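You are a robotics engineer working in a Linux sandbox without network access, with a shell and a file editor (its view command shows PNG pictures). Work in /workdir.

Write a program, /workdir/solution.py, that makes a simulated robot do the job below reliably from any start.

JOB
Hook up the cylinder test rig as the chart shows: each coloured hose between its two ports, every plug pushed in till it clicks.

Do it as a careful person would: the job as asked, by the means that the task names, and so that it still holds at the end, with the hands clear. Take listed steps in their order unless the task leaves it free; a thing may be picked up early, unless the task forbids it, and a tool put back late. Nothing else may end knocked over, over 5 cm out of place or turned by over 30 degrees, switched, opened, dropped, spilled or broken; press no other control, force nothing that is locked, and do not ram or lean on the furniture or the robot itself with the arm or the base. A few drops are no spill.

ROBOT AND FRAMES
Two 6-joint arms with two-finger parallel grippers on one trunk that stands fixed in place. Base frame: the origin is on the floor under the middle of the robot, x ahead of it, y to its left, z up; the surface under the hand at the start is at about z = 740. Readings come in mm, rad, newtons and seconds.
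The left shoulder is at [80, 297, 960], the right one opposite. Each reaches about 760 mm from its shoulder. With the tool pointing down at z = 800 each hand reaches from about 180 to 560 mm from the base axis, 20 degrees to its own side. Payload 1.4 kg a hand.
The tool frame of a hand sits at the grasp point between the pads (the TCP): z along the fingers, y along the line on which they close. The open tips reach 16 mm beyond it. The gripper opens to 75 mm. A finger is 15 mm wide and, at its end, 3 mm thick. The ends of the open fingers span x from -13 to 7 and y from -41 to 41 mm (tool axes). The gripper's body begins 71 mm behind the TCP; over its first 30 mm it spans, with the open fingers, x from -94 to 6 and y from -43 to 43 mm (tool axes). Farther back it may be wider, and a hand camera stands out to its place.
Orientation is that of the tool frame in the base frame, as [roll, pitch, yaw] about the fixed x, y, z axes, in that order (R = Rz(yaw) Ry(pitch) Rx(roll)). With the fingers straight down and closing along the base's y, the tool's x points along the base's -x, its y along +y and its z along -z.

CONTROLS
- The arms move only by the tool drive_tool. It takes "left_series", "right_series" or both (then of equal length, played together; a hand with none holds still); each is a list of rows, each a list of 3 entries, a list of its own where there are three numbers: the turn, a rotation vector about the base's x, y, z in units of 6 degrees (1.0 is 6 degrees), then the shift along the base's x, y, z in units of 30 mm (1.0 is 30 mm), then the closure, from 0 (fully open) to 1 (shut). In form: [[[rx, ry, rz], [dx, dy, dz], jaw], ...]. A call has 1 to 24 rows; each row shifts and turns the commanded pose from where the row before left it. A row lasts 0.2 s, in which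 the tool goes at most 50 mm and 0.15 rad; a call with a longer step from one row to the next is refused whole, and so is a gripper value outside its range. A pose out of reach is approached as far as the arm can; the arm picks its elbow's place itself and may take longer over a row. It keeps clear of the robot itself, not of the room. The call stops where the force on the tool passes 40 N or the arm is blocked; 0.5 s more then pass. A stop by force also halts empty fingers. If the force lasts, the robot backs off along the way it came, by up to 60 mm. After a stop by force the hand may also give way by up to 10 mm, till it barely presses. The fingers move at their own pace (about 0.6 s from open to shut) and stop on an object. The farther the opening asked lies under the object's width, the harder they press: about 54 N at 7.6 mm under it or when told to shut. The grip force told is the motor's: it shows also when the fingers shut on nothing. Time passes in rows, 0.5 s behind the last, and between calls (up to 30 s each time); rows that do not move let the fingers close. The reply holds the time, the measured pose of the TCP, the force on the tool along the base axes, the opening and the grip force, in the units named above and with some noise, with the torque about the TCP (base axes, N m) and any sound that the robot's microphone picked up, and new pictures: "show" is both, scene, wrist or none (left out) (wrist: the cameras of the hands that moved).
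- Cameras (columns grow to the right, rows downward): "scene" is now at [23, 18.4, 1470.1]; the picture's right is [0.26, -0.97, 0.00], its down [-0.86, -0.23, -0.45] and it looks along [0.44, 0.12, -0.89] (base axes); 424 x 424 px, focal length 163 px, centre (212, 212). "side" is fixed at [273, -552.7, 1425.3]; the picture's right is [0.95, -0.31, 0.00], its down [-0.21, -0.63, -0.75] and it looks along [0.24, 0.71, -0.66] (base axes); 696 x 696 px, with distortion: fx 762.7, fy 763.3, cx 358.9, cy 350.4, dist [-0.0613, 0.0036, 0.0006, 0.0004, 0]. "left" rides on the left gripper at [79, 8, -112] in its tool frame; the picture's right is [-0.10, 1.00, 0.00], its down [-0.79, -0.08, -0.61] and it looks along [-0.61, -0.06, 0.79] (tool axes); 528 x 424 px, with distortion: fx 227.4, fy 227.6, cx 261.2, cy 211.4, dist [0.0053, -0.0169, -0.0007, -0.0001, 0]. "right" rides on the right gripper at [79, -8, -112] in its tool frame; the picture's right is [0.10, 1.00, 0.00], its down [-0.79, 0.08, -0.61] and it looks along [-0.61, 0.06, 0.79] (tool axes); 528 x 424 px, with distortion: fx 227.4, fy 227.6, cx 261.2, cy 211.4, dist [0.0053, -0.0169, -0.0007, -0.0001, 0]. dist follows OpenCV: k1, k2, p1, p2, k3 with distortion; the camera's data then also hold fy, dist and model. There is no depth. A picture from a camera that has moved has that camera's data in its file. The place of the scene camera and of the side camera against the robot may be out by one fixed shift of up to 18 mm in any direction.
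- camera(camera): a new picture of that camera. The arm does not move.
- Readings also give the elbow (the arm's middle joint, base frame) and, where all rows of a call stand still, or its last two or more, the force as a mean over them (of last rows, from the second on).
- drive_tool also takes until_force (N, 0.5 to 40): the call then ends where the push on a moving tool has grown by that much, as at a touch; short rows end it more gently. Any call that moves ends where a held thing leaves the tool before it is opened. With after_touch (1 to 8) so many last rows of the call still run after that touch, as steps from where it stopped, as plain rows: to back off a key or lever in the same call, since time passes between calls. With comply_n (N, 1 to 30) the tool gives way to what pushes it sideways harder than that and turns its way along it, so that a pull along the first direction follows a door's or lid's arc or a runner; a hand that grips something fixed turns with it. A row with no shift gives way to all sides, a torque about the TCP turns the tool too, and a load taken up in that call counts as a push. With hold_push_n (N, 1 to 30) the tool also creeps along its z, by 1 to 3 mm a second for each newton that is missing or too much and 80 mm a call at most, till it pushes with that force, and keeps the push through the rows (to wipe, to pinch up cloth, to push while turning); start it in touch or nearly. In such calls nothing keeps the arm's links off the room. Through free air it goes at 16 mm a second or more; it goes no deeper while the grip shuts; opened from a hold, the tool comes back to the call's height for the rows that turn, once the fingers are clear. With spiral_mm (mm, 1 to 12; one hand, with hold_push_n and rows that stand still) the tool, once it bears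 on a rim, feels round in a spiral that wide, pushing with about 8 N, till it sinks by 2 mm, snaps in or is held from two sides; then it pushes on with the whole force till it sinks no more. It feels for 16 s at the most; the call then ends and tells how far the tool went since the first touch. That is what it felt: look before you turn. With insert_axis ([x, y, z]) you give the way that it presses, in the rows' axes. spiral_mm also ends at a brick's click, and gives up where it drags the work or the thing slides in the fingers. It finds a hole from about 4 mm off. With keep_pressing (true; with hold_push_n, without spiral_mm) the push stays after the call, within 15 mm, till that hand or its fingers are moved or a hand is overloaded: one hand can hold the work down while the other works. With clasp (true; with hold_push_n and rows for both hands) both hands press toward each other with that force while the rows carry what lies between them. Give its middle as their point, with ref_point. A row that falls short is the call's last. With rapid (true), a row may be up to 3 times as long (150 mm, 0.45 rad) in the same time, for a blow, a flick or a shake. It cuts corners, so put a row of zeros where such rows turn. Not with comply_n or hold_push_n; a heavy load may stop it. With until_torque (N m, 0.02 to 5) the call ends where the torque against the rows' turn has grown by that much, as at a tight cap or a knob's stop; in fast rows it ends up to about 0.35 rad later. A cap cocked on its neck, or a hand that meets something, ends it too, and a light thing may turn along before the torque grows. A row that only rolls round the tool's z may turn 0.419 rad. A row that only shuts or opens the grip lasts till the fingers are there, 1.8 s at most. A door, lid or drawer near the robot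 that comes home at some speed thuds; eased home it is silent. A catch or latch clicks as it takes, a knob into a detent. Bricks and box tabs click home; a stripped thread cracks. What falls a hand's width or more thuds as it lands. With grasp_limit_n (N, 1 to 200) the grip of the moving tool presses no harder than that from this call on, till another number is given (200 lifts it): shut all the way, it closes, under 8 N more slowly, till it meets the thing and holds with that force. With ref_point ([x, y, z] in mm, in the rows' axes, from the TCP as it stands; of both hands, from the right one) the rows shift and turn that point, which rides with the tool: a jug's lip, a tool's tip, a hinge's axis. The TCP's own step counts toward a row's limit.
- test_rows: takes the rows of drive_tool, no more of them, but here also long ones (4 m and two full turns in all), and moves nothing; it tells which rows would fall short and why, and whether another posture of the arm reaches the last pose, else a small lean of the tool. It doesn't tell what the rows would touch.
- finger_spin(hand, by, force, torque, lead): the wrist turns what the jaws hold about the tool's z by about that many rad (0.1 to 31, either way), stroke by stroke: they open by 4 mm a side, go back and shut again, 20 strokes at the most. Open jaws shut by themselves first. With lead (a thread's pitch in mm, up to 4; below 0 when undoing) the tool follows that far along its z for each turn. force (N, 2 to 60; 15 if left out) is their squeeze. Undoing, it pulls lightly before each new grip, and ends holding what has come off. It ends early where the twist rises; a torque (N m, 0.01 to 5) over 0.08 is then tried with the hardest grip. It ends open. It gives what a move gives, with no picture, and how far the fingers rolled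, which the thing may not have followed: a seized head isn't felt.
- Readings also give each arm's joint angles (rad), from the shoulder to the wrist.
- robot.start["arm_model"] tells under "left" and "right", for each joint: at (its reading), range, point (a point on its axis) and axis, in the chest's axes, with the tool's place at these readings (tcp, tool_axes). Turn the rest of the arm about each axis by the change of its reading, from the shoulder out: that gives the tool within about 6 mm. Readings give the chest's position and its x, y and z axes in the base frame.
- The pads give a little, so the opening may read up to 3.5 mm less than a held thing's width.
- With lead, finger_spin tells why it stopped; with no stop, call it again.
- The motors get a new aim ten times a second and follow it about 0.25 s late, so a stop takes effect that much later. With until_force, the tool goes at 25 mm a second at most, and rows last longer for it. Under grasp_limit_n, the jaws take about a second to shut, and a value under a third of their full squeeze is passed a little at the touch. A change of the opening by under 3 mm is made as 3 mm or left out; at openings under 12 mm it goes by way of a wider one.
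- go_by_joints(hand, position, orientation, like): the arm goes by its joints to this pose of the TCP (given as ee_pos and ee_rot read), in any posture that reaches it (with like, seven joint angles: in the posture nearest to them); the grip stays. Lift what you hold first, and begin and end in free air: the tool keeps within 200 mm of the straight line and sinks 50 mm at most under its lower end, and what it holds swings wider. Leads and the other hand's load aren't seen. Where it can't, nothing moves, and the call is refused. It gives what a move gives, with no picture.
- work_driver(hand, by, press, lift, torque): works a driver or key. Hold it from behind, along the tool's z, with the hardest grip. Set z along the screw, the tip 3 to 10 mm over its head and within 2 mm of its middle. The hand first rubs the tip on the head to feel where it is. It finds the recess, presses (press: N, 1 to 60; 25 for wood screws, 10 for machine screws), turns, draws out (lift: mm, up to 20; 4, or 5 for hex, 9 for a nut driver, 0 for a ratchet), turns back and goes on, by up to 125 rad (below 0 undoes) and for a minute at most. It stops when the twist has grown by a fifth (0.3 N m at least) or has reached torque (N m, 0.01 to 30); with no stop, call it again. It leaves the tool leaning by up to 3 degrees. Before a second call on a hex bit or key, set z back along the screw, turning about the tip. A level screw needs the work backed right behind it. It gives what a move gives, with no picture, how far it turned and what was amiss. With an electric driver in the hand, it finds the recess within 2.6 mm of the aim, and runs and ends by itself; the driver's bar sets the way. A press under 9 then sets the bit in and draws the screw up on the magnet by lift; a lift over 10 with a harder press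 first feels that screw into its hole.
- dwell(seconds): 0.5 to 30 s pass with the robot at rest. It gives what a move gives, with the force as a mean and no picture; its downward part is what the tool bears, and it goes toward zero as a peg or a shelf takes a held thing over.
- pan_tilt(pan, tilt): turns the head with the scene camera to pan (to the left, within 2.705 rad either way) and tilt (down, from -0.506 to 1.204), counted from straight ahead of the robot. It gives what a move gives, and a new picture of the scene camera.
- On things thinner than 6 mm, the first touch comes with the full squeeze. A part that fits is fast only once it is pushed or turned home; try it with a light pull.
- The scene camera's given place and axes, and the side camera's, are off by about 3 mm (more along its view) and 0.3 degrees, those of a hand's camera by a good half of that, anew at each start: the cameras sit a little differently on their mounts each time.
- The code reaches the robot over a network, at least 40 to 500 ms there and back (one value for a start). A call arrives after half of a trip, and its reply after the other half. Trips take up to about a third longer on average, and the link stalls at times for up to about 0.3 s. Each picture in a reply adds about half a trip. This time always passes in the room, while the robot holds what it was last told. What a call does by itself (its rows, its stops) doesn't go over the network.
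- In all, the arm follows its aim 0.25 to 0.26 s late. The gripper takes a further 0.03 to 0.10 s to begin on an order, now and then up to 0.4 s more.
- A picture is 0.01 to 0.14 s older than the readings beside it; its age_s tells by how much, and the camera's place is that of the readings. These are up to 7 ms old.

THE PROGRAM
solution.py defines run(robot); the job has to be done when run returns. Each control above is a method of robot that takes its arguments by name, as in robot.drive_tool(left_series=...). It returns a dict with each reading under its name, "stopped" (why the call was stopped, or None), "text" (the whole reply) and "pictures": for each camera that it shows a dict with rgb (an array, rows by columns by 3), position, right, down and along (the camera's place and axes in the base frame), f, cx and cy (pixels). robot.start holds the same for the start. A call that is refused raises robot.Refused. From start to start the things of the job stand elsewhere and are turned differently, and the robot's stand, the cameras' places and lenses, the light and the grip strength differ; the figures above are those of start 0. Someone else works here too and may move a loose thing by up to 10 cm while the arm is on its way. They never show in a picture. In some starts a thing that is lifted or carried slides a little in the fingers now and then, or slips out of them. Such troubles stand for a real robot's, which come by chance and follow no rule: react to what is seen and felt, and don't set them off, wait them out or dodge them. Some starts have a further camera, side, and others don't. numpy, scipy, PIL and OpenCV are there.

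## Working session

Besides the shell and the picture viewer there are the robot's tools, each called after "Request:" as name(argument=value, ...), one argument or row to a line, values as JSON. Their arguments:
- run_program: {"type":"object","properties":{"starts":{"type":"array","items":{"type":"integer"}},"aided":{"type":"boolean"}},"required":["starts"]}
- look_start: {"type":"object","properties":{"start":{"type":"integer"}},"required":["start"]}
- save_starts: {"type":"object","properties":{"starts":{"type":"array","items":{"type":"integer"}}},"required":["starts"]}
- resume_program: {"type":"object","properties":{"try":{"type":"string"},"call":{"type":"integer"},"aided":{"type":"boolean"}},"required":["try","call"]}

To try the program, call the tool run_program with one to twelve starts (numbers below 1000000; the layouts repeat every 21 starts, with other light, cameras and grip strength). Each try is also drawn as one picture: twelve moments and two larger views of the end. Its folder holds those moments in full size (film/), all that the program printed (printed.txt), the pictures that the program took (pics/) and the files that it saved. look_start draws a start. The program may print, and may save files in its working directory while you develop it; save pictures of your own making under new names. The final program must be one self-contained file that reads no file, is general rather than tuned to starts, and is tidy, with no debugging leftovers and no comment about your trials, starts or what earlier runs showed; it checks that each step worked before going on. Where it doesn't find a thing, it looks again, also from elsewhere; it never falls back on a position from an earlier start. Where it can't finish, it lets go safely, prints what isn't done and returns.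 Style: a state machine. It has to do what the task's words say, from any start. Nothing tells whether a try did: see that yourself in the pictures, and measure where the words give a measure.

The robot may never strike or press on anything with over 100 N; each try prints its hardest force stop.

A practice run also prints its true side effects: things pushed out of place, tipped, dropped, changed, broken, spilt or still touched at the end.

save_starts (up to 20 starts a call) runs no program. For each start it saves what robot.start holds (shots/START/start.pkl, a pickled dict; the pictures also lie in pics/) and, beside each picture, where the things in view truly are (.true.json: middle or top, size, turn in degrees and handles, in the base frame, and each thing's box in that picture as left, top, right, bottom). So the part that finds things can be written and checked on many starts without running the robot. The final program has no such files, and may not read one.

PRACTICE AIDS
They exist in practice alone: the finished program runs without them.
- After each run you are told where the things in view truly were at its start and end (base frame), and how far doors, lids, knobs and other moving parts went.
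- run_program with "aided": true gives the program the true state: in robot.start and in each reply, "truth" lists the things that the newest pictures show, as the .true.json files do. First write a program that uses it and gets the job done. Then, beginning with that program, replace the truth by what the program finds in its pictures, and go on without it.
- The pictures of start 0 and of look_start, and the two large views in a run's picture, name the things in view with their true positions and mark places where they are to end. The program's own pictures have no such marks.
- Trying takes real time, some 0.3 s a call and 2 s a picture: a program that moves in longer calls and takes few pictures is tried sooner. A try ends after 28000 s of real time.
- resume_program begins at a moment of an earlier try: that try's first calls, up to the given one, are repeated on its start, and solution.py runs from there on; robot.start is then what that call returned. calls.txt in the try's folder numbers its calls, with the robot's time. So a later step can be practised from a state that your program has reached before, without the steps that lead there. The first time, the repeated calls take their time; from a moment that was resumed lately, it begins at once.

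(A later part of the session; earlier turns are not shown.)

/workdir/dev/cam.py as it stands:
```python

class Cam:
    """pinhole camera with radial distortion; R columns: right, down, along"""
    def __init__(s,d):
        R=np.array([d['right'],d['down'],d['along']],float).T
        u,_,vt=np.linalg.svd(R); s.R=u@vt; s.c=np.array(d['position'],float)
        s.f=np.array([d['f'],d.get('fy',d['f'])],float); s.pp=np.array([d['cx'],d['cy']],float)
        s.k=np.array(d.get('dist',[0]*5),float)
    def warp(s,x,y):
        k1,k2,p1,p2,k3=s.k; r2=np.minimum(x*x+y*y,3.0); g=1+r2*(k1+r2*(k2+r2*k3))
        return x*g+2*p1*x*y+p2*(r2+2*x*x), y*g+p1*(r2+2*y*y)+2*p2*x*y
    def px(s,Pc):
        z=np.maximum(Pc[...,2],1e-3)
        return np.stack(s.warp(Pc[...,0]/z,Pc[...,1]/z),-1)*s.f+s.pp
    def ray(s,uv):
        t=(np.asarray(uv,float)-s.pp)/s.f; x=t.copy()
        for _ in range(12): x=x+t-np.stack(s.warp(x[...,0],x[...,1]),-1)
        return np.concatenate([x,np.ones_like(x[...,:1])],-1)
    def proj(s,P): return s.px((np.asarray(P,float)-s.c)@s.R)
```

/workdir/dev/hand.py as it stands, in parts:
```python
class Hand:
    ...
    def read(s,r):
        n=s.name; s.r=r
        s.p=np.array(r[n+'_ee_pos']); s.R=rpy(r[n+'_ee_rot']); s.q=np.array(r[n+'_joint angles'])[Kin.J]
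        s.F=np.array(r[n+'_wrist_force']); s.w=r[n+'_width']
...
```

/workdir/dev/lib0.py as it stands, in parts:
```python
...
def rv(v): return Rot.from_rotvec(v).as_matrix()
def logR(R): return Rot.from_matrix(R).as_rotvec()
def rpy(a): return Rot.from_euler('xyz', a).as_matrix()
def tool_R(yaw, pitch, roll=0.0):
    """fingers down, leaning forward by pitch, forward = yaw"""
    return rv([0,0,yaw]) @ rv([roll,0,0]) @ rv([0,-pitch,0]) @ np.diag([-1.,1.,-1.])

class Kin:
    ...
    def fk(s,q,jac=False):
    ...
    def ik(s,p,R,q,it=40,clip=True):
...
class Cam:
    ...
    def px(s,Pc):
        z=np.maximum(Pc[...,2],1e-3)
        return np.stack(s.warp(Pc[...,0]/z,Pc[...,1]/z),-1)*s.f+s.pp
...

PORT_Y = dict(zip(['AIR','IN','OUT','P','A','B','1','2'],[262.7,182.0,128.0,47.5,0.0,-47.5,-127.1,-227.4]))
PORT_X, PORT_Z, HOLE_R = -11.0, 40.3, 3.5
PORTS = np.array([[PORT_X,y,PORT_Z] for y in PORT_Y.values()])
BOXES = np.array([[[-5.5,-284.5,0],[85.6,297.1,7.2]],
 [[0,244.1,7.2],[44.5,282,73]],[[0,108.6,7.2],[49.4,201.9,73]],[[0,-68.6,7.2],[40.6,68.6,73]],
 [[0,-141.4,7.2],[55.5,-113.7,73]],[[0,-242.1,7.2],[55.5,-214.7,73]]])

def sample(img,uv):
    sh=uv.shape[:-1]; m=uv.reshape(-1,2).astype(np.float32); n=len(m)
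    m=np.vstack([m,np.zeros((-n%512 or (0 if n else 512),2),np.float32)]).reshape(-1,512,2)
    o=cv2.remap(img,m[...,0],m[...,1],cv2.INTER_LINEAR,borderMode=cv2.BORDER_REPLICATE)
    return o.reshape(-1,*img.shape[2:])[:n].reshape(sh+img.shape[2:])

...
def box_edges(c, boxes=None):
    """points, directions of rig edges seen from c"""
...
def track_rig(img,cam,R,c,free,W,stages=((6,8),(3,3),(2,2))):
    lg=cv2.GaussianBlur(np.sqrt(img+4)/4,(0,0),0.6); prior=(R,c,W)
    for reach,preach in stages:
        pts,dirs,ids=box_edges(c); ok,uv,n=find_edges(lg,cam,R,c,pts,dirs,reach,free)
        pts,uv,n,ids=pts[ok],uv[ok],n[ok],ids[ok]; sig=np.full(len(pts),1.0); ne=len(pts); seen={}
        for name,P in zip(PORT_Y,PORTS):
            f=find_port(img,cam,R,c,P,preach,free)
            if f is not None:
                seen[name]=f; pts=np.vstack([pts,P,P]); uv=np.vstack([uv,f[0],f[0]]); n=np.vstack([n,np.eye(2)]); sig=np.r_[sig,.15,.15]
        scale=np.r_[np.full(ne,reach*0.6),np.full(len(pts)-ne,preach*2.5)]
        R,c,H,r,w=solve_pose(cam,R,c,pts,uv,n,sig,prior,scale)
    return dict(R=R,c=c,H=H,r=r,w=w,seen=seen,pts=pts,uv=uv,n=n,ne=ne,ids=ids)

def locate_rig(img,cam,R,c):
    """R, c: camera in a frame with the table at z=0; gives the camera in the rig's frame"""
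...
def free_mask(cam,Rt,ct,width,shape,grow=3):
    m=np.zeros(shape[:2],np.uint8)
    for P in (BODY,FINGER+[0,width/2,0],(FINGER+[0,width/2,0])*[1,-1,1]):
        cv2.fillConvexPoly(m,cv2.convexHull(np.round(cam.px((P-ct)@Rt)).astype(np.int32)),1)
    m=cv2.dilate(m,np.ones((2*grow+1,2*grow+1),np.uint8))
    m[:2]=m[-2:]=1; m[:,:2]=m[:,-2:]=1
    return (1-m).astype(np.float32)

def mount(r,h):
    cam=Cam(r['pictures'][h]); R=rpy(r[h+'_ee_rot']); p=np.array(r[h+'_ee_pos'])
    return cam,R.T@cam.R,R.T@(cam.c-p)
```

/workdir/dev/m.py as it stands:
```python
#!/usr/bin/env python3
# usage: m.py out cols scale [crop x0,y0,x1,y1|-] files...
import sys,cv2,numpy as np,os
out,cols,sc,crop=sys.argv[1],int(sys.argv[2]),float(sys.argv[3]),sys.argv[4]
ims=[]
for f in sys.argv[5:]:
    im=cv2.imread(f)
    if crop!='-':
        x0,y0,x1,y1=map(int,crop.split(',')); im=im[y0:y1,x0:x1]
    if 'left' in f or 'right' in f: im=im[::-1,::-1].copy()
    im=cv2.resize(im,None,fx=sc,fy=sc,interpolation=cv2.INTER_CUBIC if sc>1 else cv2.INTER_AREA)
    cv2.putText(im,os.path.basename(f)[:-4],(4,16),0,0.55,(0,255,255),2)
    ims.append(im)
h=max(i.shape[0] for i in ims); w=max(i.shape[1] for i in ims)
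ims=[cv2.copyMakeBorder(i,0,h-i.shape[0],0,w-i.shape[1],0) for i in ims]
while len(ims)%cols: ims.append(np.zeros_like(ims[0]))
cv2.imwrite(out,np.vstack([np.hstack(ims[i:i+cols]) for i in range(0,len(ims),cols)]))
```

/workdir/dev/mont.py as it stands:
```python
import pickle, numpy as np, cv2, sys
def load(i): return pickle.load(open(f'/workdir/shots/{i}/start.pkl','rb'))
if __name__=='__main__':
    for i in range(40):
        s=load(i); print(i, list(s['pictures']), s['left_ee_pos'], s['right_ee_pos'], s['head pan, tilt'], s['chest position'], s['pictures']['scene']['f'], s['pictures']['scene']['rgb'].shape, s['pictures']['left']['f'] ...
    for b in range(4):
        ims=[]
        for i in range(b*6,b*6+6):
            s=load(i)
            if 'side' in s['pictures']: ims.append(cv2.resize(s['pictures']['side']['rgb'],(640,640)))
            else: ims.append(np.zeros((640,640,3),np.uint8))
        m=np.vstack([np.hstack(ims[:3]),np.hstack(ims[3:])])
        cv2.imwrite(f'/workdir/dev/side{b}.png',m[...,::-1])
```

```bash
cd /workdir/dev; cat > c1.py <<'E'
from lib0 import *
import sys,glob
from scipy.optimize import least_squares
np.set_printoptions(precision=2,suppress=True,linewidth=170)
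data={}
for run in sorted(glob.glob('../runs/004_*')):
  log=pickle.load(open(run+'/log.pkl','rb')); st=log[0]
  for h in ('left','right'):
    obs=[]; dR=None
    for r in log[1:]:
        if h not in r['pictures']: continue
        img=r['pictures'][h]['rgb'].astype(np.float32); cam,Rt,ct=mount(r,h); free=free_mask(cam,Rt,ct,r[h+'_width'],img.shape)
        c=[]
        s,b=locate_rig(img,cam,cam.R if dR is None else dR@cam.R,cam.c-[0,0,740])
        if b is not None: c.append(b)
        if dR is not None: c.append((dR@cam.R,cam.c-off))
        ts=[track_rig(img,cam,b[0],b[1],free,np.diag([1/30**2]*3+[1/0.1**2]*3),((12,12),(8,8),(5,4),(3,3),(2,2))) for b in c]
        t=max(ts,key=lambda t:t['w'].sum())
        ne=t['ne']; good=len(t['seen'])>=3 and (t['w'][:ne]>.4).mean()>0.6
        if dR is None: dR=t['R']@cam.R.T; off=cam.c-t['c']
        if good: obs.append(dict(t=t,q=np.array(r[h+'_joint angles'])[Kin.J],cam=cam,Rt=Rt,ct=ct,p=np.array(r[h+'_ee_pos']),R=rpy(r[h+'_ee_rot']),cmd=r.get('cmd'),F=r[h+'_wrist_force']))
    data[run[-7:],h]=(st['arm_model'][h],np.array(st['chest position']),obs)
    e=np.array([np.r_[o['cam'].c-o['t']['c'],np.degrees(logR(o['t']['R']@o['cam'].R.T))] for o in obs])
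    print(run,h,len(obs),e.mean(0),e.std(0))
pickle.dump(data,open('cal.pkl','wb'))
E
python3 c1.py
cat > c2.py <<'E'
from lib0 import *
from scipy.optimize import least_squares
np.set_printoptions(precision=2,suppress=True,linewidth=190)
data=pickle.load(open('cal.pkl','rb'))
def grav(k,q):
    p,R,J,P=k.fk(q,True); A=J[3:].T
    ms=[(1.2,(P[1]+P[2])/2,1),(1.0,(P[2]+P[3])/2,2),(0.45,P[3]*.5+P[4]*.5,3),(0.4,P[4]*.5+P[5]*.5,4),(0.6,P[5]+R[:,2]*45,5)]
    return np.array([sum(A[j]@np.cross((c-P[j])/1000,[0,0,-9.81*m]) for m,c,l in ms if l>=j) for j in range(6)])
if __name__=='__main__':
 for key,(model,chest,obs) in data.items():
    k=Kin(model,chest)
    for o in obs: o['g']=grav(k,o['q'])
    def res(x,raw=False):
        out=[]
        for o in obs:
            p0,R0=k.fk(o['q']); p,R=k.fk(o['q']+x[:6]+x[16:22]*o['g'])
            p=o['p']+p-p0; R=R@R0.T@o['R']
            Rz=rv([0,0,-x[9]]); c=Rz@(p+R@(o['ct']+x[10:13])-x[6:9]); Rc=Rz@R@rv(x[13:16])@o['Rt']
            e=np.r_[c-o['t']['c'],logR(Rc@o['t']['R'].T)]
            out.append(e*np.r_[1,1,1,[57.3]*3] if raw else e*np.r_[1,1,1,[200]*3])
        return np.array(out) if raw else np.r_[np.ravel(out),x[:6]/0.1,x[10:13]/1.5,x[13:16]/0.003,x[16:22]*W,(x[8]-740)/1,x[9]/0.01]
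    for W in (1e4,50):
        x=np.zeros(22); x[6:9]=500,0,740
        x=least_squares(res,x,x_scale='jac',loss='soft_l1').x
        print(key,'off',np.degrees(x[:6]),'rig',x[6:9],'%.2f'%np.degrees(x[9]),'mnt',x[10:13],np.degrees(x[13:16]),'comp',np.degrees(x[16:22]),'\n    rms',res(x,True).std(0))
E
python3 c2.py
```

```text
../runs/004_start13 left 22 [487.05  44.38 741.51  -1.91   2.26   2.84] [5.08 2.22 5.77 0.78 1.61 0.39]
../runs/004_start13 right 7 [494.52  52.73 774.18  -3.71  -6.6    4.43] [15.52  1.19 53.89  0.47 10.18  0.32]
../runs/004_start2 left 16 [536.27  -0.43 744.04   0.05  -0.6    0.66] [2.08 2.85 1.44 0.23 0.27 0.26]
../runs/004_start2 right 14 [535.19   3.54 745.38  -3.05   1.14   2.69] [5.88 3.88 5.95 0.82 0.83 0.73]
../runs/004_start9 left 23 [547.43   5.78 746.37  -1.46  -2.76   3.56] [ 6.34  2.67 20.91  0.69  4.16  0.41]
../runs/004_start9 right 15 [539.5   -6.25 743.61  -0.35  -0.37   0.55] [1.42 2.21 3.91 0.2  0.72 0.29]
('start13', 'left') off [-0.3   0.39  0.18  1.22 -2.09  3.43] rig [482.4   39.97 740.32] 0.00 mnt [-1.86  0.85 -0.14] [-0.02  0.   -0.02] comp [-0.  0.  0. -0.  0.  0.] 
    rms [4.07 1.38 5.66 0.18 1.67 0.22]
('start13', 'left') off [-0.3   0.21 -1.11  1.25 -2.04  3.43] rig [482.08  40.42 740.23] 0.00 mnt [-1.91  1.06 -0.22] [ 0.02 -0.02 -0.03] comp [ 0.    0.01  0.28 -0.14  0.37  0.  ] 
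    rms [4.08 1.35 5.64 0.19 1.68 0.21]
('start13', 'right') off [ 0.7   0.37  0.06  0.08  1.29 -5.08] rig [484.09  41.02 739.85] -0.00 mnt [ 1.1  -2.46 -1.16] [-0.13  0.03  0.03] comp [-0. -0. -0.  0. -0. -0.] 
    rms [14.52  0.7  52.86  0.07  9.91  0.19]
('start13', 'right') off [ 0.72  0.75  2.33 -0.32  1.23 -5.06] rig [484.71  41.46 739.95] -0.01 mnt [ 1.46 -2.78 -0.82] [-0.1   0.02  0.03] comp [ 0.   -0.02 -0.51  0.89 -0.09 -0.  ] 
    rms [14.29  0.65 52.58  0.13  9.95  0.19]
('_start2', 'left') off [ 0.1   0.37  0.46 -0.99  0.62  0.65] rig [542.13  -4.35 740.21] -0.01 mnt [-6.11 -1.18  1.75] [ 0.   -0.07  0.02] comp [-0.  0. -0. -0. -0. -0.] 
    rms [1.   1.3  1.45 0.22 0.25 0.21]
('_start2', 'left') off [ 0.14 -0.26  0.55 -0.85  0.68  0.69] rig [541.18  -3.97 740.33] -0.01 mnt [-5.63 -1.12  1.89] [0.03 0.02 0.02] comp [-0.    0.05  0.02 -0.27 -0.13 -0.  ] 
    rms [1.03 1.27 1.41 0.21 0.23 0.2 ]
('_start2', 'right') off [ 0.46 -0.66  2.    1.19  0.98 -2.57] rig [528.08  -6.35 740.26] -0.00 mnt [-0.11  1.62  1.79] [-0.08  0.04 -0.03] comp [0. 0. 0. 0. 0. 0.] 
    rms [5.89 2.58 5.42 0.46 0.59 0.79]
('_start2', 'right') off [ 0.48 -2.    0.49  1.15  1.05 -2.54] rig [527.53  -6.69 740.22] -0.00 mnt [-0.33  1.75  2.5 ] [-0.08  0.07 -0.04] comp [-0.    0.13  0.34  0.15  0.23  0.  ] 
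    rms [6.   2.34 5.59 0.45 0.49 0.79]
('_start9', 'left') off [ 0.05  0.23  0.04 -1.98  1.33  3.56] rig [549.67  -2.57 739.96] 0.00 mnt [-0.56  0.53 -1.73] [ 0.05 -0.08 -0.02] comp [ 0.  0. -0. -0. -0. -0.] 
    rms [ 6.09  1.85 20.98  0.3   4.14  0.25]
('_start9', 'left') off [ 0.11 -0.36  1.2  -1.85  1.37  3.62] rig [548.82  -2.51 740.25] 0.00 mnt [-0.26  0.47 -1.49] [ 0.06 -0.   -0.02] comp [ 0.    0.05 -0.2  -0.1  -0.13 -0.  ] 
    rms [ 6.03  1.81 20.96  0.31  4.14  0.24]
('_start9', 'right') off [ 0.34  0.36  0.38 -0.51  0.44 -0.34] rig [540.    -4.83 740.57] 0.00 mnt [-1.87  1.05 -0.09] [-0.22 -0.08 -0.02] comp [-0.  0.  0.  0. -0. -0.] 
    rms [1.35 2.18 4.16 0.2  0.7  0.31]
('_start9', 'right') off [ 0.37 -0.38  0.71 -0.6   0.41 -0.33] rig [539.87  -4.91 740.7 ] 0.00 mnt [-1.96  0.98  0.08] [-0.18 -0.05 -0.02] comp [-0.    0.08 -0.06  0.2  -0.28 -0.  ] 
    rms [1.39 2.16 4.27 0.19 0.67 0.31]
```

```bash
cd /workdir/dev; python3 - <<'E'
s=open('rig.py').read()
s+='''
def scan_pitch(img,cam,R,c,free,span=14):
    lg=cv2.GaussianBlur(np.sqrt(img+4)/4,(0,0),0.8); best=(-1,R,c); o=PORTS[4]
    pts,dirs,_=box_edges(c)
    for a in np.radians(np.arange(-span,span+.1,0.5)):
        Q=rv([0,a,0]); Ra=Q@R; ca=o+Q@(c-o)
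        Pc=(pts-ca)@Ra; uv=cam.px(Pc); t=cam.px(Pc+dirs@Ra)-uv; t/=np.linalg.norm(t,axis=1)[:,None]+1e-9; n=t[:,::-1]*[1,-1]
        g=np.linalg.norm(sample(lg,uv+1.2*n)-sample(lg,uv-1.2*n),axis=1); f=(sample(free,uv)>0.99)&(Pc[:,2]>30)
        s=np.minimum(g,0.7)[f].sum()/(f.sum()+20)
        if s>best[0]: best=(s,Ra,ca)
    return best[1:]
'''
open('rig.py','w').write(s)
s=open('c1.py').read()
s=s.replace("        ne=t['ne'];","""        if len(t['seen'])>=3:
            b=scan_pitch(img,cam,t['R'],t['c'],free); t=track_rig(img,cam,b[0],b[1],free,np.diag([1/30**2]*3+[1/0.1**2]*3),((3,3),(2,2),(2,2)))
        ne=t['ne'];""").replace(">0.6",">0.55")
open('c1.py','w').write(s)
E
cat base.py cam.py rig.py > lib0.py; python3 c1.py
cat > c3.py <<'E'
# refine rig model by alternating
from lib0 import *
import lib0
from scipy.optimize import least_squares
from scipy.sparse import lil_matrix
np.set_printoptions(precision=2,suppress=True,linewidth=190)
data=pickle.load(open('cal.pkl','rb'))
obs=[o for _,_,ob in data.values() for o in ob]
nb=BOXES.size
def unpack(x):
    dB=x[:nb].reshape(BOXES.shape).copy(); dB[1:,0,0]=0; dB[1:,0,2]=dB[0,1,2]; dB[0,0,2]=0
    dP=np.c_[np.full(8,x[nb]),x[nb+2:nb+10],np.full(8,x[nb+1])]; dP[4,1]=0; dP[7,1]=dP[0,1]
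    return dB,dP
names=list(PORT_Y)
def one(o,dB,dP,y):
    t=o['t']; ne=t['ne']; pts=t['pts'].copy(); ids=t['ids']; k=np.arange(ne)
    i=(ids[:,1]+1)%3; j=(ids[:,1]+2)%3
    pts[k,i]+=dB[ids[:,0],ids[:,2],i]; pts[k,j]+=dB[ids[:,0],ids[:,3],j]
    pts[ne:]+=np.repeat(dP[[names.index(n) for n in t['seen']]],2,0)
    r=((o['cam'].px((pts-t['c']-y[:3])@(rv(y[3:])@t['R']))-t['uv'])*t['n']).sum(1); r[ne:]/=0.2; r[:ne]/=0.7
    return r
x=np.zeros(nb+10); Y=np.zeros((len(obs),6))
for it in range(8):
    S=np.eye(len(x))*0.3; g=0.3*x; keep=[]; dB,dP=unpack(x); un=[unpack(x+e*0.01) for e in np.eye(len(x))]; allr=[]
    for o,y in zip(obs,Y):
        r=one(o,dB,dP,y); w=1/(1+r**2)**2; allr+=list(r[o['t']['ne']:])
        A=np.array([(one(o,*u,y)-r)/0.01 for u in un]).T; B=np.array([(one(o,dB,dP,y+e*1e-4)-r)/1e-4 for e in np.eye(6)]).T
        Hi=np.linalg.inv(B.T@(B*w[:,None])); C=A.T@(B*w[:,None])
        S+=A.T@(A*w[:,None])-C@Hi@C.T; g=g+A.T@(w*r)-C@Hi@B.T@(w*r); keep.append((Hi,C,B.T@(w*r)))
    d=-np.linalg.solve(S,g); x+=d
    for y,(Hi,C,b) in zip(Y,keep): y-=Hi@(b+C.T@d)
print(np.median(np.abs(allr))*.2)
dB,dP=unpack(x); print((BOXES+dB).reshape(6,6)); print((PORTS+dP).T)
E
python3 c3.py
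```

```text
../runs/004_start13 left 22 [486.03  44.36 740.37  -1.91   2.64   2.83] [2.5  2.23 1.4  0.79 0.63 0.4 ]
../runs/004_start13 right 6 [489.68  52.02 760.64  -3.58  -4.12   4.46] [11.39  0.88 46.28  0.35  8.95  0.32]
../runs/004_start2 left 15 [536.18  -0.37 744.01   0.05  -0.57   0.67] [2.2  2.94 1.6  0.24 0.31 0.27]
../runs/004_start2 right 16 [533.79   3.95 745.9   -2.96   1.06   2.76] [7.68 3.7  6.57 0.86 0.9  0.84]
../runs/004_start9 left 23 [547.51   5.83 746.87  -1.46  -2.85   3.57] [ 6.85  2.62 23.54  0.68  4.65  0.4 ]
../runs/004_start9 right 15 [539.39  -6.22 743.12  -0.35  -0.28   0.55] [1.25 2.25 2.85 0.2  0.47 0.29]
0.06416682948866992
[[  -6.76 -281.42    0.     82.5   299.49    5.71]
 [   0.    243.87    5.71   44.44  282.7    72.47]
 [   0.    108.49    5.71   50.56  202.77   71.88]
 [   0.    -69.25    5.71   40.51   69.41   72.06]
 [   0.   -141.53    5.71   55.64 -113.13   71.8 ]
 [   0.   -241.25    5.71   56.02 -212.74   71.86]]
[[ -11.26  -11.26  -11.26  -11.26  -11.26  -11.26  -11.26  -11.26]
 [ 263.17  183.    127.92   47.9     0.    -47.81 -127.46 -226.93]
 [  39.86   39.86   39.86   39.86   39.86   39.86   39.86   39.86]]
```

```bash
cd /workdir/dev; python3 - <<'E'
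s=open('rig.py').read()
a=s.index('PORT_Y ='); b=s.index('def sample')
s=s[:a]+'''PORT_Y = dict(zip(['AIR','IN','OUT','P','A','B','1','2'],[263.,183.,128.,48.,0.,-48.,-128.,-228.]))
PORT_X, PORT_Z, HOLE_R = -11.2, 40.0, 3.5
PORTS = np.array([[PORT_X,y,PORT_Z] for y in PORT_Y.values()])
BOXES = np.array([[[-6.5,-282,0],[83,299.5,6]],
 [[0,244,6],[44,282.5,72]],[[0,108.5,6],[50,202.5,72]],[[0,-69.5,6],[40.5,69.5,72]],
 [[0,-142,6],[56,-114,72]],[[0,-242,6],[56,-214,72]]])

'''+s[b:]
open('rig.py','w').write(s)
E
cat base.py cam.py rig.py > lib0.py
cat > c4.py <<'E'
from lib0 import *
from c2 import grav
from scipy.optimize import least_squares
np.set_printoptions(precision=2,suppress=True,linewidth=190)
data=pickle.load(open('cal.pkl','rb')); out={}
for key,(model,chest,obs) in data.items():
    k=Kin(model,chest); h=key[1]
    def pred(o,x):
        p0,R0=k.fk(o['q']); p,R=k.fk(o['q']+x[:6]+x[16:22]*o['g'])
        p=o['p']+p-p0; R=R@R0.T@o['R']
        Rz=rv([0,0,-x[9]]); return Rz@R@rv(x[13:16])@o['Rt'],Rz@(p+R@(o['ct']+x[10:13])-x[6:9])
    def res(x,W,raw=False):
        out=[]
        for o in obs:
            Rc,c=pred(o,x); e=np.r_[c-o['t']['c'],logR(Rc@o['t']['R'].T)]
            out.append(e*np.r_[1,1,1,[57.3]*3] if raw else e*np.r_[1,1,1,[200]*3])
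        return np.array(out) if raw else np.r_[np.ravel(out),x[:6]/0.1,x[10:13]/1.5,x[13:16]/0.003,x[16:22]*W,(x[8]-740)/.1,x[9]/0.001]
    for o in obs: o['g']=grav(k,o['q'])
    x=np.zeros(22); x[6:9]=500,0,740
    x=least_squares(res,x,x_scale='jac',loss='soft_l1',args=(1e4,)).x
    log=pickle.load(open('../runs/004_'+key[0].lstrip('_')+'/log.pkl','rb')); obs=[]
    for r in log[1:]:
        if h not in r['pictures']: continue
        img=r['pictures'][h]['rgb'].astype(np.float32); cam,Rt,ct=mount(r,h); free=free_mask(cam,Rt,ct,r[h+'_width'],img.shape)
        o=dict(q=np.array(r[h+'_joint angles'])[Kin.J],cam=cam,Rt=Rt,ct=ct,p=np.array(r[h+'_ee_pos']),R=rpy(r[h+'_ee_rot']),cmd=r.get('cmd'),F=r[h+'_wrist_force']); o['g']=grav(k,o['q'])
        t=track_rig(img,cam,*pred(o,x),free,np.diag([1/10**2]*3+[1/0.03**2]*3),((5,8),(3,4),(2,2),(2,2))); o['t']=t
        if len(t['seen'])>=3: obs.append(o)
    out[key]=(model,chest,obs)
    for W in (1e4,50):
        x=least_squares(res,x,x_scale='jac',loss='soft_l1',args=(W,)).x
        print(key,len(obs),'off',np.degrees(x[:6]),'rig',x[6:9],'mnt',x[10:13],np.degrees(x[13:16]),'comp',np.degrees(x[16:22]),'\n    rms',res(x,W,True).std(0),'med',1.48*np.median(np.abs(res(x,W,True)),0))
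pickle.dump(out,open('cal.pkl','wb'))
E
python3 c4.py >/dev/null; python3 c4.py; python3 c3.py
```

```text
('start13', 'left') 22 off [-0.53  0.57 -0.    1.71 -2.53  3.33] rig [479.7   41.84 740.  ] mnt [-1.72  1.56 -2.19] [-0.04  0.21 -0.04] comp [-0.  0.  0.  0.  0.  0.] 
    rms [0.51 0.68 0.62 0.14 0.15 0.13] med [0.53 0.47 0.7  0.16 0.18 0.17]
('start13', 'left') 22 off [-0.52  0.43 -0.45  1.78 -2.45  3.35] rig [479.45  42.03 740.  ] mnt [-1.7   1.66 -1.37] [ 0.01  0.02 -0.04] comp [0.   0.01 0.07 0.33 1.25 0.  ] 
    rms [0.57 0.63 0.58 0.13 0.14 0.11] med [0.56 0.45 0.62 0.14 0.18 0.14]
('start13', 'right') 7 off [ 0.29  1.15 -1.49  1.16  0.48 -5.39] rig [487.31  45.41 740.  ] mnt [-1.14 -0.46 -0.3 ] [-0.07  0.1   0.01] comp [ 0. -0. -0.  0.  0.  0.] 
    rms [0.73 0.64 0.5  0.11 0.2  0.09] med [1.05 0.61 0.28 0.15 0.25 0.07]
('start13', 'right') 7 off [ 0.26  1.44 -0.28  0.78  0.47 -5.41] rig [487.84  45.58 740.  ] mnt [-1.07 -0.56 -0.22] [-0.06  0.08  0.01] comp [ 0.   -0.02 -0.28  0.71  0.23  0.  ] 
    rms [0.58 0.51 0.39 0.1  0.23 0.09] med [0.92 0.61 0.45 0.14 0.35 0.06]
('_start2', 'left') 16 off [-0.05  0.42 -0.04 -0.13  0.15  0.64] rig [538.71  -4.08 740.  ] mnt [-4.7  -1.88  0.36] [-0.03  0.04  0.03] comp [ 0.  0.  0.  0.  0. -0.] 
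    rms [0.58 0.54 1.02 0.09 0.16 0.16] med [0.43 0.47 1.14 0.1  0.13 0.15]
('_start2', 'left') 16 off [ 0.02 -0.45 -0.34 -0.15  0.22  0.7 ] rig [537.75  -3.57 740.  ] mnt [-4.47 -1.62  0.97] [-0.02  0.03  0.03] comp [0.   0.07 0.1  0.16 0.4  0.  ] 
    rms [0.61 0.47 0.92 0.08 0.13 0.15] med [0.23 0.53 1.04 0.09 0.15 0.16]
('_start2', 'right') 17 off [-0.08  0.63 -0.13  2.63 -0.   -3.  ] rig [526.73  -4.74 740.  ] mnt [ 3.58  1.84 -1.49] [ 0.01 -0.04 -0.04] comp [-0.  0. -0.  0.  0. -0.] 
    rms [0.82 0.69 1.06 0.17 0.27 0.18] med [0.69 0.61 1.42 0.2  0.2  0.14]
('_start2', 'right') 17 off [-0.04 -0.14  0.62  2.48  0.01 -2.96] rig [526.32  -4.91 740.  ] mnt [ 3.89  1.79 -0.46] [ 0.03 -0.04 -0.04] comp [ 0.    0.08 -0.15  0.54  0.19 -0.  ] 
    rms [0.82 0.63 1.09 0.16 0.25 0.17] med [0.86 0.64 1.06 0.22 0.15 0.14]
('_start9', 'left') 23 off [ 0.02  0.21 -0.07 -1.48  0.82  3.66] rig [545.56  -3.05 739.99] mnt [-0.58 -0.26 -4.43] [-0.14  0.13  0.  ] comp [ 0.  0.  0.  0.  0. -0.] 
    rms [0.67 0.7  0.73 0.11 0.16 0.15] med [0.58 0.68 0.63 0.15 0.18 0.1 ]
('_start9', 'left') 23 off [ 0.08 -0.51  0.12 -1.36  0.93  3.73] rig [544.77  -2.8  740.  ] mnt [-0.25 -0.12 -2.88] [-0.1  -0.01  0.  ] comp [-0.    0.06 -0.03  0.42  1.31  0.  ] 
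    rms [0.74 0.63 0.66 0.1  0.12 0.13] med [0.56 0.65 0.62 0.11 0.15 0.07]
('_start9', 'right') 15 off [ 0.01  0.89 -0.99  0.8  -0.39 -0.54] rig [537.43  -3.04 740.  ] mnt [ 0.1   1.52 -1.68] [-0.16 -0.05 -0.03] comp [ 0.  0. -0.  0. -0. -0.] 
    rms [0.45 0.84 0.8  0.11 0.18 0.12] med [0.52 0.57 1.03 0.08 0.23 0.12]
('_start9', 'right') 15 off [ 0.05  0.27 -0.36  0.66 -0.43 -0.51] rig [537.25  -3.12 740.  ] mnt [ 0.24  1.36 -0.86] [-0.13 -0.04 -0.03] comp [ 0.    0.06 -0.13  0.44 -0.2  -0.  ] 
    rms [0.44 0.83 0.82 0.09 0.18 0.12] med [0.54 0.66 0.58 0.06 0.15 0.12]
0.0682892598618281
[[  -6.86 -281.45    0.     82.69  300.34    5.68]
 [   0.    244.43    5.68   44.5   283.34   72.62]
 [   0.    108.66    5.68   50.57  203.28   71.89]
 [   0.    -69.41    5.68   40.61   69.54   72.12]
 [   0.   -141.82    5.68   55.76 -113.3    71.85]
 [   0.   -241.53    5.68   55.82 -212.52   71.95]]
[[ -11.36  -11.36  -11.36  -11.36  -11.36  -11.36  -11.36  -11.36]
 [ 263.75  183.39  128.16   48.      0.    -47.9  -127.7  -227.25]
 [  39.94   39.94   39.94   39.94   39.94   39.94   39.94   39.94]]
```

```bash
cd /workdir/dev; cat > t4.py <<'E'
from lib0 import *
from mont import load
np.set_printoptions(precision=2,suppress=True,linewidth=170)
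for h in ('left','right'):
  A=[]
  for i in range(40):
    s=load(i); cam,Rt,ct=mount(s,h); img=s['pictures'][h]['rgb'].astype(np.float32)
    g=cv2.GaussianBlur(img.max(2),(0,0),0.7); row=[]
    for sg in (1,-1):
        u=cam.px((np.array([6,38.5*sg,13.5])-ct)@Rt); x,y=int(u[0]),int(u[1])
        z=cv2.resize(g[y-14:y+14,x-14:x+14],None,fx=4,fy=4,interpolation=cv2.INTER_LINEAR)
        m=(z<(np.percentile(z,3)+np.median(z[:16]))/2).astype(np.uint8)
        n,l=cv2.connectedComponents(m); k=np.bincount(l[-1][l[-1]>0]).argmax(); v,w=np.nonzero(l==k); top=v<v.min()+8
        row+=[x-14+(w[top].mean()+.5)/4-.5,y-14+(v.min()+.5)/4-.5]
    if i==0: R0=Rt
    A.append(np.r_[ct,np.degrees(logR(Rt@R0.T)),row,cam.f,cam.pp])
  A=np.array(A); print(h); print(A[:8]); print(np.median(A,0),'\n',1.48*np.median(np.abs(A-np.median(A,0)),0))
E
python3 t4.py
```

```text
left
[[  78.33    8.34 -112.4     0.      0.      0.    321.28  175.62  199.3   186.38  227.4   227.6   261.2   211.4 ]
 [  78.21    8.3  -112.58   -0.06   -0.02    0.    320.26  177.88  199.62  189.12  227.4   227.6   261.2   211.4 ]
 [  78.94    6.51 -112.58   -0.07    0.13    0.02  327.03  171.88  201.17  182.38  227.4   227.6   261.2   211.4 ]
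 [  77.64    7.74 -112.77   -0.02    0.11   -0.03  321.35  174.12  201.94  184.12  227.4   227.6   261.2   211.4 ]
 [  78.61    7.05 -112.76   -0.13    0.04   -0.01  315.49  162.88  198.07  178.12  227.4   227.6   261.2   211.4 ]
 [  80.05    8.16 -112.46   -0.1     0.05    0.04  321.42  174.88  200.38  184.62  227.4   227.6   261.2   211.4 ]
 [  78.37    7.78 -112.55   -0.      0.08    0.03  320.85  176.38  199.18  186.88  227.4   227.6   261.2   211.4 ]
 [  79.74    8.32 -112.51    0.11    0.02   -0.02  320.1   175.12  201.69  185.38  227.4   227.6   261.2   211.4 ]]
[  78.77    7.76 -112.48   -0.06    0.04    0.02  321.35  174.62  199.53  184.88  227.4   227.6   261.2   211.4 ] 
 [0.62 1.02 0.14 0.06 0.04 0.05 1.67 1.85 2.22 2.22 0.   0.   0.   0.  ]
right
[[  78.58   -7.91 -112.21    0.      0.      0.    320.86  186.88  197.59  176.12  227.4   227.6   261.2   211.4 ]
 [  78.39   -7.84 -112.26   -0.01    0.02    0.05  322.5   185.62  198.92  174.62  227.4   227.6   261.2   211.4 ]
 [  79.55   -8.09 -112.49   -0.03    0.11    0.12  318.6   189.38  198.29  179.12  227.4   227.6   261.2   211.4 ]
 [  78.58   -8.12 -111.83    0.04   -0.03    0.    320.82  184.38  202.35  173.88  227.4   227.6   261.2   211.4 ]
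 [  79.62   -8.01 -111.89   -0.06   -0.07    0.09  317.42  187.62  194.87  177.38  227.4   227.6   261.2   211.4 ]
 [  79.35   -6.83 -112.34    0.01   -0.05    0.07  324.54  183.88  201.9   173.12  227.4   227.6   261.2   211.4 ]
 [  78.98   -7.85 -112.18    0.09    0.03    0.12  324.53  184.38  198.64  173.38  227.4   227.6   261.2   211.4 ]
 [  78.71   -7.02 -111.82    0.16   -0.11    0.05  321.37  183.88  197.7   173.88  227.4   227.6   261.2   211.4 ]]
[  78.86   -7.86 -112.07   -0.01   -0.02    0.08  320.82  184.62  198.49  173.88  227.4   227.6   261.2   211.4 ] 
 [0.64 0.4  0.18 0.06 0.06 0.05 2.39 1.48 1.8  1.85 0.   0.   0.   0.  ]
```

```bash
cd /workdir/dev; cat > arm.py <<'E'

D=np.radians
LOG=[]
def say(*a):
    with open('out.txt','a') as f, np.printoptions(precision=1,suppress=True,linewidth=200): print(*a,file=f)
def skew(v): return np.array([[0,-v[2],v[1]],[v[2],0,-v[0]],[-v[1],v[0],0]])
def pose_R(P): return tool_R(P[3],P[4],P[5])
def pose_of(p,R):
    M=R@np.diag([-1.,1.,-1.]); yaw,roll,pitch=Rot.from_matrix(M).as_euler('ZXY')
    return np.r_[p,yaw,-pitch,roll]
class View: pass
class Arm:
    SIG=np.r_[D([0.5,0.8,0.8,3,3,4]),200,200,1,D(3),2.5,2,2.5,D([.15,.15,.15])]
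    NOISE=np.diag(np.r_[[0.8]*3,D([0.2]*3)]**2)
    def __init__(s,robot,name):
        s.robot=robot; s.name=name; st=robot.start; s.side=1 if name=='left' else -1
        s.kin=Kin(st['arm_model'][name],np.array(st['chest position']))
        s.x0=np.zeros(16); s.x0[6:9]=515,0,740; s.x=s.x0.copy(); s.cov=np.diag(s.SIG**2); s.obs=[]
        s.jaw=0.0; s.read(st); s.cp=s.rp.copy(); s.cR=s.rR.copy(); s.bias=np.zeros(6)
        s.cam,s.Rt,s.ct=mount(st,name); s.goal=s.pose()
    def read(s,r):
        n=s.name; s.r=r
        s.rp=np.array(r[n+'_ee_pos']); s.rR=rpy(r[n+'_ee_rot']); s.q=np.array(r[n+'_joint angles'])[Kin.J]
        s.F=np.array(r[n+'_wrist_force']); s.w=r[n+'_width']
    def tool(s,st=None,jac=False):
        q,rp,rR=st or (s.q,s.rp,s.rR); x=s.x
        p0,R0=s.kin.fk(q); p,R,J,_=s.kin.fk(q+x[:6],True); Rz=rv([0,0,-x[9]])
        p=Rz@(rp+p-p0-x[6:9]); R=Rz@R@R0.T@rR
        return (p,R,np.vstack([Rz@J[:3],Rz@J[3:]]),Rz) if jac else (p,R)
    def pose(s): return pose_of(*s.tool())
    def camera_pose(s,st=None):
        p,R,J,Rz=s.tool(st,True); d=R@(s.ct+s.x[10:13]); c=p+d
        G=np.zeros((6,16)); G[:3,:6]=J[:3]-skew(d)@J[3:]; G[3:,:6]=J[3:]; G[:3,6:9]=-Rz
        G[:3,9]=-np.cross([0,0,1],c); G[5,9]=-1; G[:3,10:13]=R; G[3:,13:16]=R
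        return R@rv(s.x[13:16])@s.Rt,c,G
    def calibrate(s):
        for _ in range(3):
            H=np.diag(s.SIG**-2); g=H@(s.x-s.x0)
            for st,R,c,C in s.obs:
                Rp,cp,G=s.camera_pose(st); e=np.r_[cp-c,logR(Rp@R.T)]; W=np.linalg.inv(C+s.NOISE)
                if len(s.obs)>3: W=W/(1+e@W@e/25)
                H=H+G.T@W@G; g=g+G.T@W@e
            s.cov=np.linalg.inv(H); s.x=s.x-s.cov@g
    def view(s,r,learn=True):
        v=View(); v.img=r['pictures'][s.name]['rgb'].astype(np.float32); v.cam=s.cam; v.w=s.w
        v.free=free_mask(s.cam,s.Rt,s.ct+s.x[10:13],s.w,v.img.shape); st=(s.q,s.rp,s.rR)
        R,c,G=s.camera_pose(); v.seen={}
        if not s.obs:
            sc,b=locate_rig(v.img,s.cam,R,c)
            if b is None: return None
            W=np.diag([1/30**2]*3+[1/0.1**2]*3)
            t=track_rig(v.img,s.cam,*b,v.free,W,((12,12),(8,8),(5,4)))
            t=track_rig(v.img,s.cam,*scan_pitch(v.img,s.cam,t['R'],t['c'],v.free),v.free,W,((3,3),(2,2),(2,2)))
        else:
            t=track_rig(v.img,s.cam,R,c,v.free,np.linalg.inv(G@s.cov@G.T+4*s.NOISE),((5,8),(3,4),(2,2),(2,2)))
        if t and (len(t['seen'])>=2 or t['w'].sum()>60):
            say('  view',s.name,list(t['seen']),'n %d/%d'%(t['w'].sum(),t['ne']),'innov',t['c']-c,np.degrees(logR(t['R']@R.T)))
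            if learn: s.obs.append((st,t['R'],t['c'],np.linalg.inv(t['H']/4+1e-6*np.eye(6)))); s.calibrate()
            R,c=t['R'],t['c']; v.seen=t['seen']
        v.R,v.c=R,c; v.tR=R@s.Rt.T@rv(-s.x[13:16]); v.tp=c-v.tR@(s.ct+s.x[10:13])
        r['view']=dict(R=R,c=c,tp=v.tp,tR=v.tR,x=s.x.copy(),h=s.name)
        return v
    def joints_for(s,P,q=None):
        Rz=rv([0,0,s.x[9]]); q=s.q if q is None else q
        q,e=s.kin.ik(Rz@P[:3]+s.x[6:9],Rz@pose_R(P),q+s.x[:6],clip=False)
        return q-s.x[:6],e
    def drive(s,rows,show='none',**kw):
        r=s.robot.drive_tool(**{s.name+'_series':rows},show=show,**kw); s.read(r); LOG.append(r); return r
    def still(s,n): return [[[0,0,0],[0,0,0],s.jaw] for _ in range(n)]
    def rows_to(s,poses,step=40,astep=0.12):
        rows=[]; q=s.q
        for P in poses:
            P=np.array(P,float); d=P-s.goal
            n=max(1,int(np.ceil(max(np.linalg.norm(d[:3])/step,np.linalg.norm(d[3:])/astep))))
            for k in range(1,n+1):
                q,e=s.joints_for(s.goal+d*k/n,q); p,R=s.kin.fk(q); p=p+s.bias[:3]; R=rv(s.bias[3:])@R
                dp=p-s.cp; dr=logR(R@s.cR.T); m=int(np.ceil(max(np.linalg.norm(dp)/49,np.linalg.norm(dr)/0.147,1e-9)))
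                rows+=[[list(dr/m/D(6)),list(dp/m/30),s.jaw]]*m; s.cp,s.cR=p,R
            s.goal=P
        return rows
    def go(s,*poses,look=False,settle=1,step=40,**kw):
        rows=s.rows_to(poses,step)+s.still(settle+look)
        while len(rows)>24: s.drive(rows[:24],**kw); rows=rows[24:]
        r=s.drive(rows,'wrist' if look else 'none',**kw)
        v=s.view(r) if look else None
        e=s.pose()-s.goal
        say(s.name,'go',np.r_[s.goal[:3],np.degrees(s.goal[3:])],'err',np.r_[e[:3],np.degrees(e[3:])],'F',s.F,'w',s.w,r['stopped'] or '')
        return v
    def trim(s,n=2,tol=0.7):
        for _ in range(n):
            p,R=s.tool(); e=np.r_[s.goal[:3]-p,logR(pose_R(s.goal)@R.T)]
            if np.linalg.norm(e[:3])<tol and np.linalg.norm(e[3:])<D(1): break
            s.bias+=e*[.8,.8,.8,.5,.5,.5]; s.go(s.goal)
def PO(x,y,z,yaw=0,pitch=30,roll=0): return np.array([x,y,z,D(yaw),D(pitch),D(roll)])
def extra(r): return [l for l in r['text'].split('\n') if not l.startswith(('left_','right_','chest','head','time')) and 'joints allow' not in l]
E
cat > e3.py <<'E'

def run(robot):
    L=Arm(robot,'left'); Rr=Arm(robot,'right')
    try:
        Rr.go(PO(-215,-330,240,0,0))
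        L.go(PO(-170,130,160),look=True); L.goal=L.pose()
        for P in (PO(-120,-50,120,20,25),PO(-120,180,100,-30,35),PO(-200,100,200,-10,10)): L.go(P,look=True)
        say(np.degrees(L.x[:6]),L.x[6:9],L.x[10:13])
        c=np.array([260-490,-114-96,7.5]); yaw=-85; f=np.array([np.cos(D(yaw)),np.sin(D(yaw)),0])
        c=c-3*f; g=c-8*f
        L.jaw=0.5
        L.go(PO(*g[:2],120,yaw),look=True); L.go(PO(*g[:2],45,yaw),look=True); L.trim()
        L.go(PO(*g[:2],17,yaw),step=10); L.trim(); L.go(L.goal,look=True)
        L.jaw=1; r=L.drive(L.still(3),'wrist'); L.view(r); say(r['text'])
        LOG.append(robot.camera(camera='side'))
        L.bias*=0
        L.go(PO(*g[:2],70,yaw),look=True)
        L.go(PO(-110,-48,70,0),look=True)
        L.go(PO(-56,-48,49,0)); L.trim(); L.go(L.goal,look=True)
        LOG.append(robot.camera(camera='side'))
    finally:
        pickle.dump([robot.start]+LOG,open('log.pkl','wb')); pickle.dump((L.x,L.obs,L.cp,L.cR,L.bias,L.goal),open('state.pkl','wb'))
E
sed -i 's/    for reach,preach in stages:/    for reach,preach in stages:/' rig.py
cat base.py cam.py rig.py arm.py > lib0.py; cat lib0.py e3.py > ../solution.py
```

```text
(no output)
```

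Request:
run_program(
  starts=[0],
)

```text
start 0: the program ran to its end; ended at 40 s after 22 calls; force stops 0; side effects: green hose b is still touched; picture: runs/005_start0/film.png
truly, at the start (base frame, mm): red air hose middle [399.0, 262.0, 748.0]; red hose plug middle [338.0, 406.0, 747.0], turned -158.0 degrees; red hose plug middle [454.0, 116.0, 748.0], turned 22.0 degrees; yellow air hose middle [423.0, 89.0, 744.0]; yellow hose plug middle [349.0, 226.0, 747.0], turned -146.0 degrees; yellow hose plug middle [475.0, -57.0, 747.0], turned 15.0 degrees; green air hose middle [248.0, 41.0, 744.0]; green hose plug middle [235.0, 197.0, 747.0], turned -178.0 degrees; green hose plug middle [260.0, -114.0, 747.0], turned 5.0 degrees; blue air hose middle [378.0, 49.0, 746.0]; blue hose plug middle [462.0, 247.0, 748.0], turned -33.0 degrees; blue hose plug middle [368.0, -168.0, 748.0], turned -171.0 degrees; teal mailer right inner wall middle [333.0, 506.0, 741.0], turned to 0.0 degrees (shut 90.0, open 0.0); steel tyre middle [403.0, -270.0, 752.0], turned -90.0 degrees; teal mailer right wall top middle [333.0, 535.0, 741.0], turned to 0.0 degrees (shut 90.0, open 0.0); teal mailer right outer wall middle [333.0, 565.0, 741.0], turned to -0.0 degrees (shut 90.0, open 0.0)
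truly, at the end (base frame, mm): red air hose middle [399.0, 262.0, 748.0]; red hose plug middle [454.0, 116.0, 748.0], turned 22.0 degrees; yellow air hose middle [423.0, 89.0, 744.0]; yellow hose plug middle [349.0, 226.0, 747.0], turned -146.0 degrees; yellow hose plug middle [475.0, -57.0, 747.0], turned 15.0 degrees; green air hose middle [299.0, 81.0, 761.0]; green hose plug middle [156.0, 138.0, 737.0], turned 164.0 degrees; green hose plug middle [449.0, 49.0, 782.0], turned -74.0 degrees; blue air hose middle [378.0, 49.0, 746.0]; blue hose plug middle [462.0, 247.0, 748.0], turned -33.0 degrees; blue hose plug middle [368.0, -168.0, 748.0], turned -171.0 degrees; flanged inner race middle [348.0, -350.0, 758.0], turned -90.0 degrees; steel tyre middle [403.0, -270.0, 752.0], turned -90.0 degrees; brass cage middle [448.0, -355.0, 749.0], turned -80.0 degrees; hose chart middle [732.0, 100.0, 873.0], turned -77.0 degrees; roller block middle [373.0, -600.0, 746.0], turned -90.0 degrees
truly, parts that move: teal mailer right inner wall turns from 90 (shut) to 0 (open) degrees: 0 at the start, 0 to 0 on the way, 0 at the end; teal mailer right wall top turns from 90 (shut) to 0 (open) degrees: 0 at the start, 0 to 0 on the way, 0 at the end; teal mailer right outer wall turns from 90 (shut) to 0 (open) degrees: -0 at the start, -0 to -0 on the way, -0 at the end
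```

```bash
cd /workdir/runs/005_start0; grep -v '^right_\|^chest\|^head' out.txt | cut -c1-170; ls pics | grep png | tr '\n' ' '; cd pics; /workdir/dev/m.py /workdir/dev/v.png 3 1 - $(ls 0*left.png | tail -6) $(ls *side.png | tail -2)
```

```text
right go [-215. -330.  240.    0.    0.    0.] err [-2.8 -0.3  0.4 -0.7 -0.4 -0.1] F [-1.2  0.7 -1. ] w 74.9 
  view left ['AIR', 'IN', 'P', 'A', '1', '2'] n 382/472 innov [ 34.2 -84.9   0.6] [ 1.9  4.9 -1.5]
left go [-170.  130.  160.    0.   30.    0.] err [ 24.9 -84.5  -8.5  -2.3  -5.3   2. ] F [ 1.  -0.1  1.6] w 74.9 
  view left ['IN', 'OUT', 'A', 'B', '1', '2'] n 321/423 innov [ 1.5  0.5 -0.5] [0.1 0.2 0.1]
left go [-120.  -50.  120.   20.   25.    0.] err [ 0.  -0.3  0.3 -0.7 -0.2 -0.3] F [-2.8  2.3 -1.1] w 74.9 
  view left ['AIR', 'OUT', 'P'] n 276/368 innov [-0.1 -0.7 -0.7] [ 0.1 -0.4  0.3]
left go [-120.  180.  100.  -30.   35.    0.] err [ 1.4  0.1  1.3  0.8  0.1 -0.1] F [ 1.8 -0.1 -0.1] w 74.9 
  view left ['AIR', 'OUT'] n 232/289 innov [0.4 0.1 1.1] [-0.1 -0.1  0. ]
left go [-200.  100.  200.  -10.   10.    0.] err [ 0.1  0.  -0.1 -0.6  0.3 -0.3] F [-1.1  0.9 -2.2] w 74.9 
[-0.   0.6  0.4  3.6 -2.1 -2.1] [468.6  90.2 740.1] [0.1 0.7 1. ]
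left go [-231. -199.  120.  -85.   30.    0.] err [ 0.3  4.7 -0.5  0.7 -0.6 -0.1] F [-1.3  2.   0.2] w 38.2 
left go [-231. -199.   45.  -85.   30.    0.] err [-1.4  3.3  1.   0.7 -0.4  0.1] F [0.  0.  0.8] w 38.2 
left go [-231. -199.   45.  -85.   30.    0.] err [-0.2  0.9 -1.   0.3 -0.4 -0.1] F [-0.2  2.7  1. ] w 38.2 
left go [-231. -199.   45.  -85.   30.    0.] err [ 1.  -0.5  0.6  0.  -0.1  0. ] F [-0.6  0.6  1.1] w 38.2 
left go [-231. -199.   17.  -85.   30.    0.] err [-0.5 -0.3  2.5 -0.2 -0.3 -0.5] F [-0.6  4.6 11.3] w 38.2 
left go [-231. -199.   17.  -85.   30.    0.] err [-0.1 -0.   2.2 -0.1 -0.3 -0.7] F [-1.7  5.3 13.7] w 38.2 
left go [-231. -199.   17.  -85.   30.    0.] err [-0.7 -0.   1.4 -0.1 -0.3 -0.7] F [-1.9  7.6 20.5] w 38.2 
left go [-231. -199.   17.  -85.   30.    0.] err [-0.8 -0.1  1.4 -0.1 -0.3 -0.7] F [-1.8  7.1 20. ] w 38.2 
time_s: 27.7
left_ee_pos: [245.0, -120.7, 769.5]
left_ee_rot: [3.108, 0.588, 1.665]
left_wrist_force: [-1.1, 5.9, 18.0]
left_mean force: [-1.69, 6.04, 17.66]
left_ft_torque: [0.22, 0.13, -0.05]
left_width: 13.3
left_grip_force: 53.7
left_joint angles: [1.126, 0.661, 0.0, 1.909, 0.0, 1.41, -0.293]
left_elbow: [138.0, 134.9, 1168.0]
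left joints allow a turn about the tool's z of: [0.349, -0.698]
left go [-231. -199.   70.  -85.   30.    0.] err [-2.  -0.5 -2.5 -0.4  0.2 -0.4] F [ 0.3 -0.1 -1.6] w 13.3 
  view left ['IN', 'OUT', 'P', 'A', '1', '2'] n 232/349 innov [-1.   0.2 -0.9] [ 0.1 -0.  -0.3]
left go [-110.  -48.   70.    0.   30.    0.] err [ 0.2 -1.8 -0.1 -1.1  0.3 -0.2] F [-0.3  0.5  0.7] w 13.3 
left go [-56. -48.  49.   0.  30.   0.] err [0.  3.2 0.3 0.6 0.1 0.2] F [-2.9  1.7  0.2] w 13.3 
left go [-56. -48.  49.   0.  30.   0.] err [ 1.9 -1.   1.   0.1  0.2 -0.3] F [-2.6  3.1  1.1] w 13.3 
left go [-56. -48.  49.   0.  30.   0.] err [ 1.2 -0.7  0.5  0.1  0.1 -0.2] F [ 0.1 -1.   0.5] w 13.3 
  view left ['OUT', 'P', 'A', '1', '2'] n 183/326 innov [0.7 0.4 0.3] [0.1 0.3 0. ]
left go [-56. -48.  49.   0.  30.   0.] err [ 1.3 -0.6  0.2  0.1 -0.  -0.2] F [ 0.3 -0.2  0.1] w 13.3 
000_left.png 000_right.png 000_scene.png 000_side.png 002_left.png 003_left.png 005_left.png 006_left.png 008_left.png 009_left.png 017_left.png 018_left.png 019_side.png 020_left.png 022_left.png 027_left.png 028_side.png 
```

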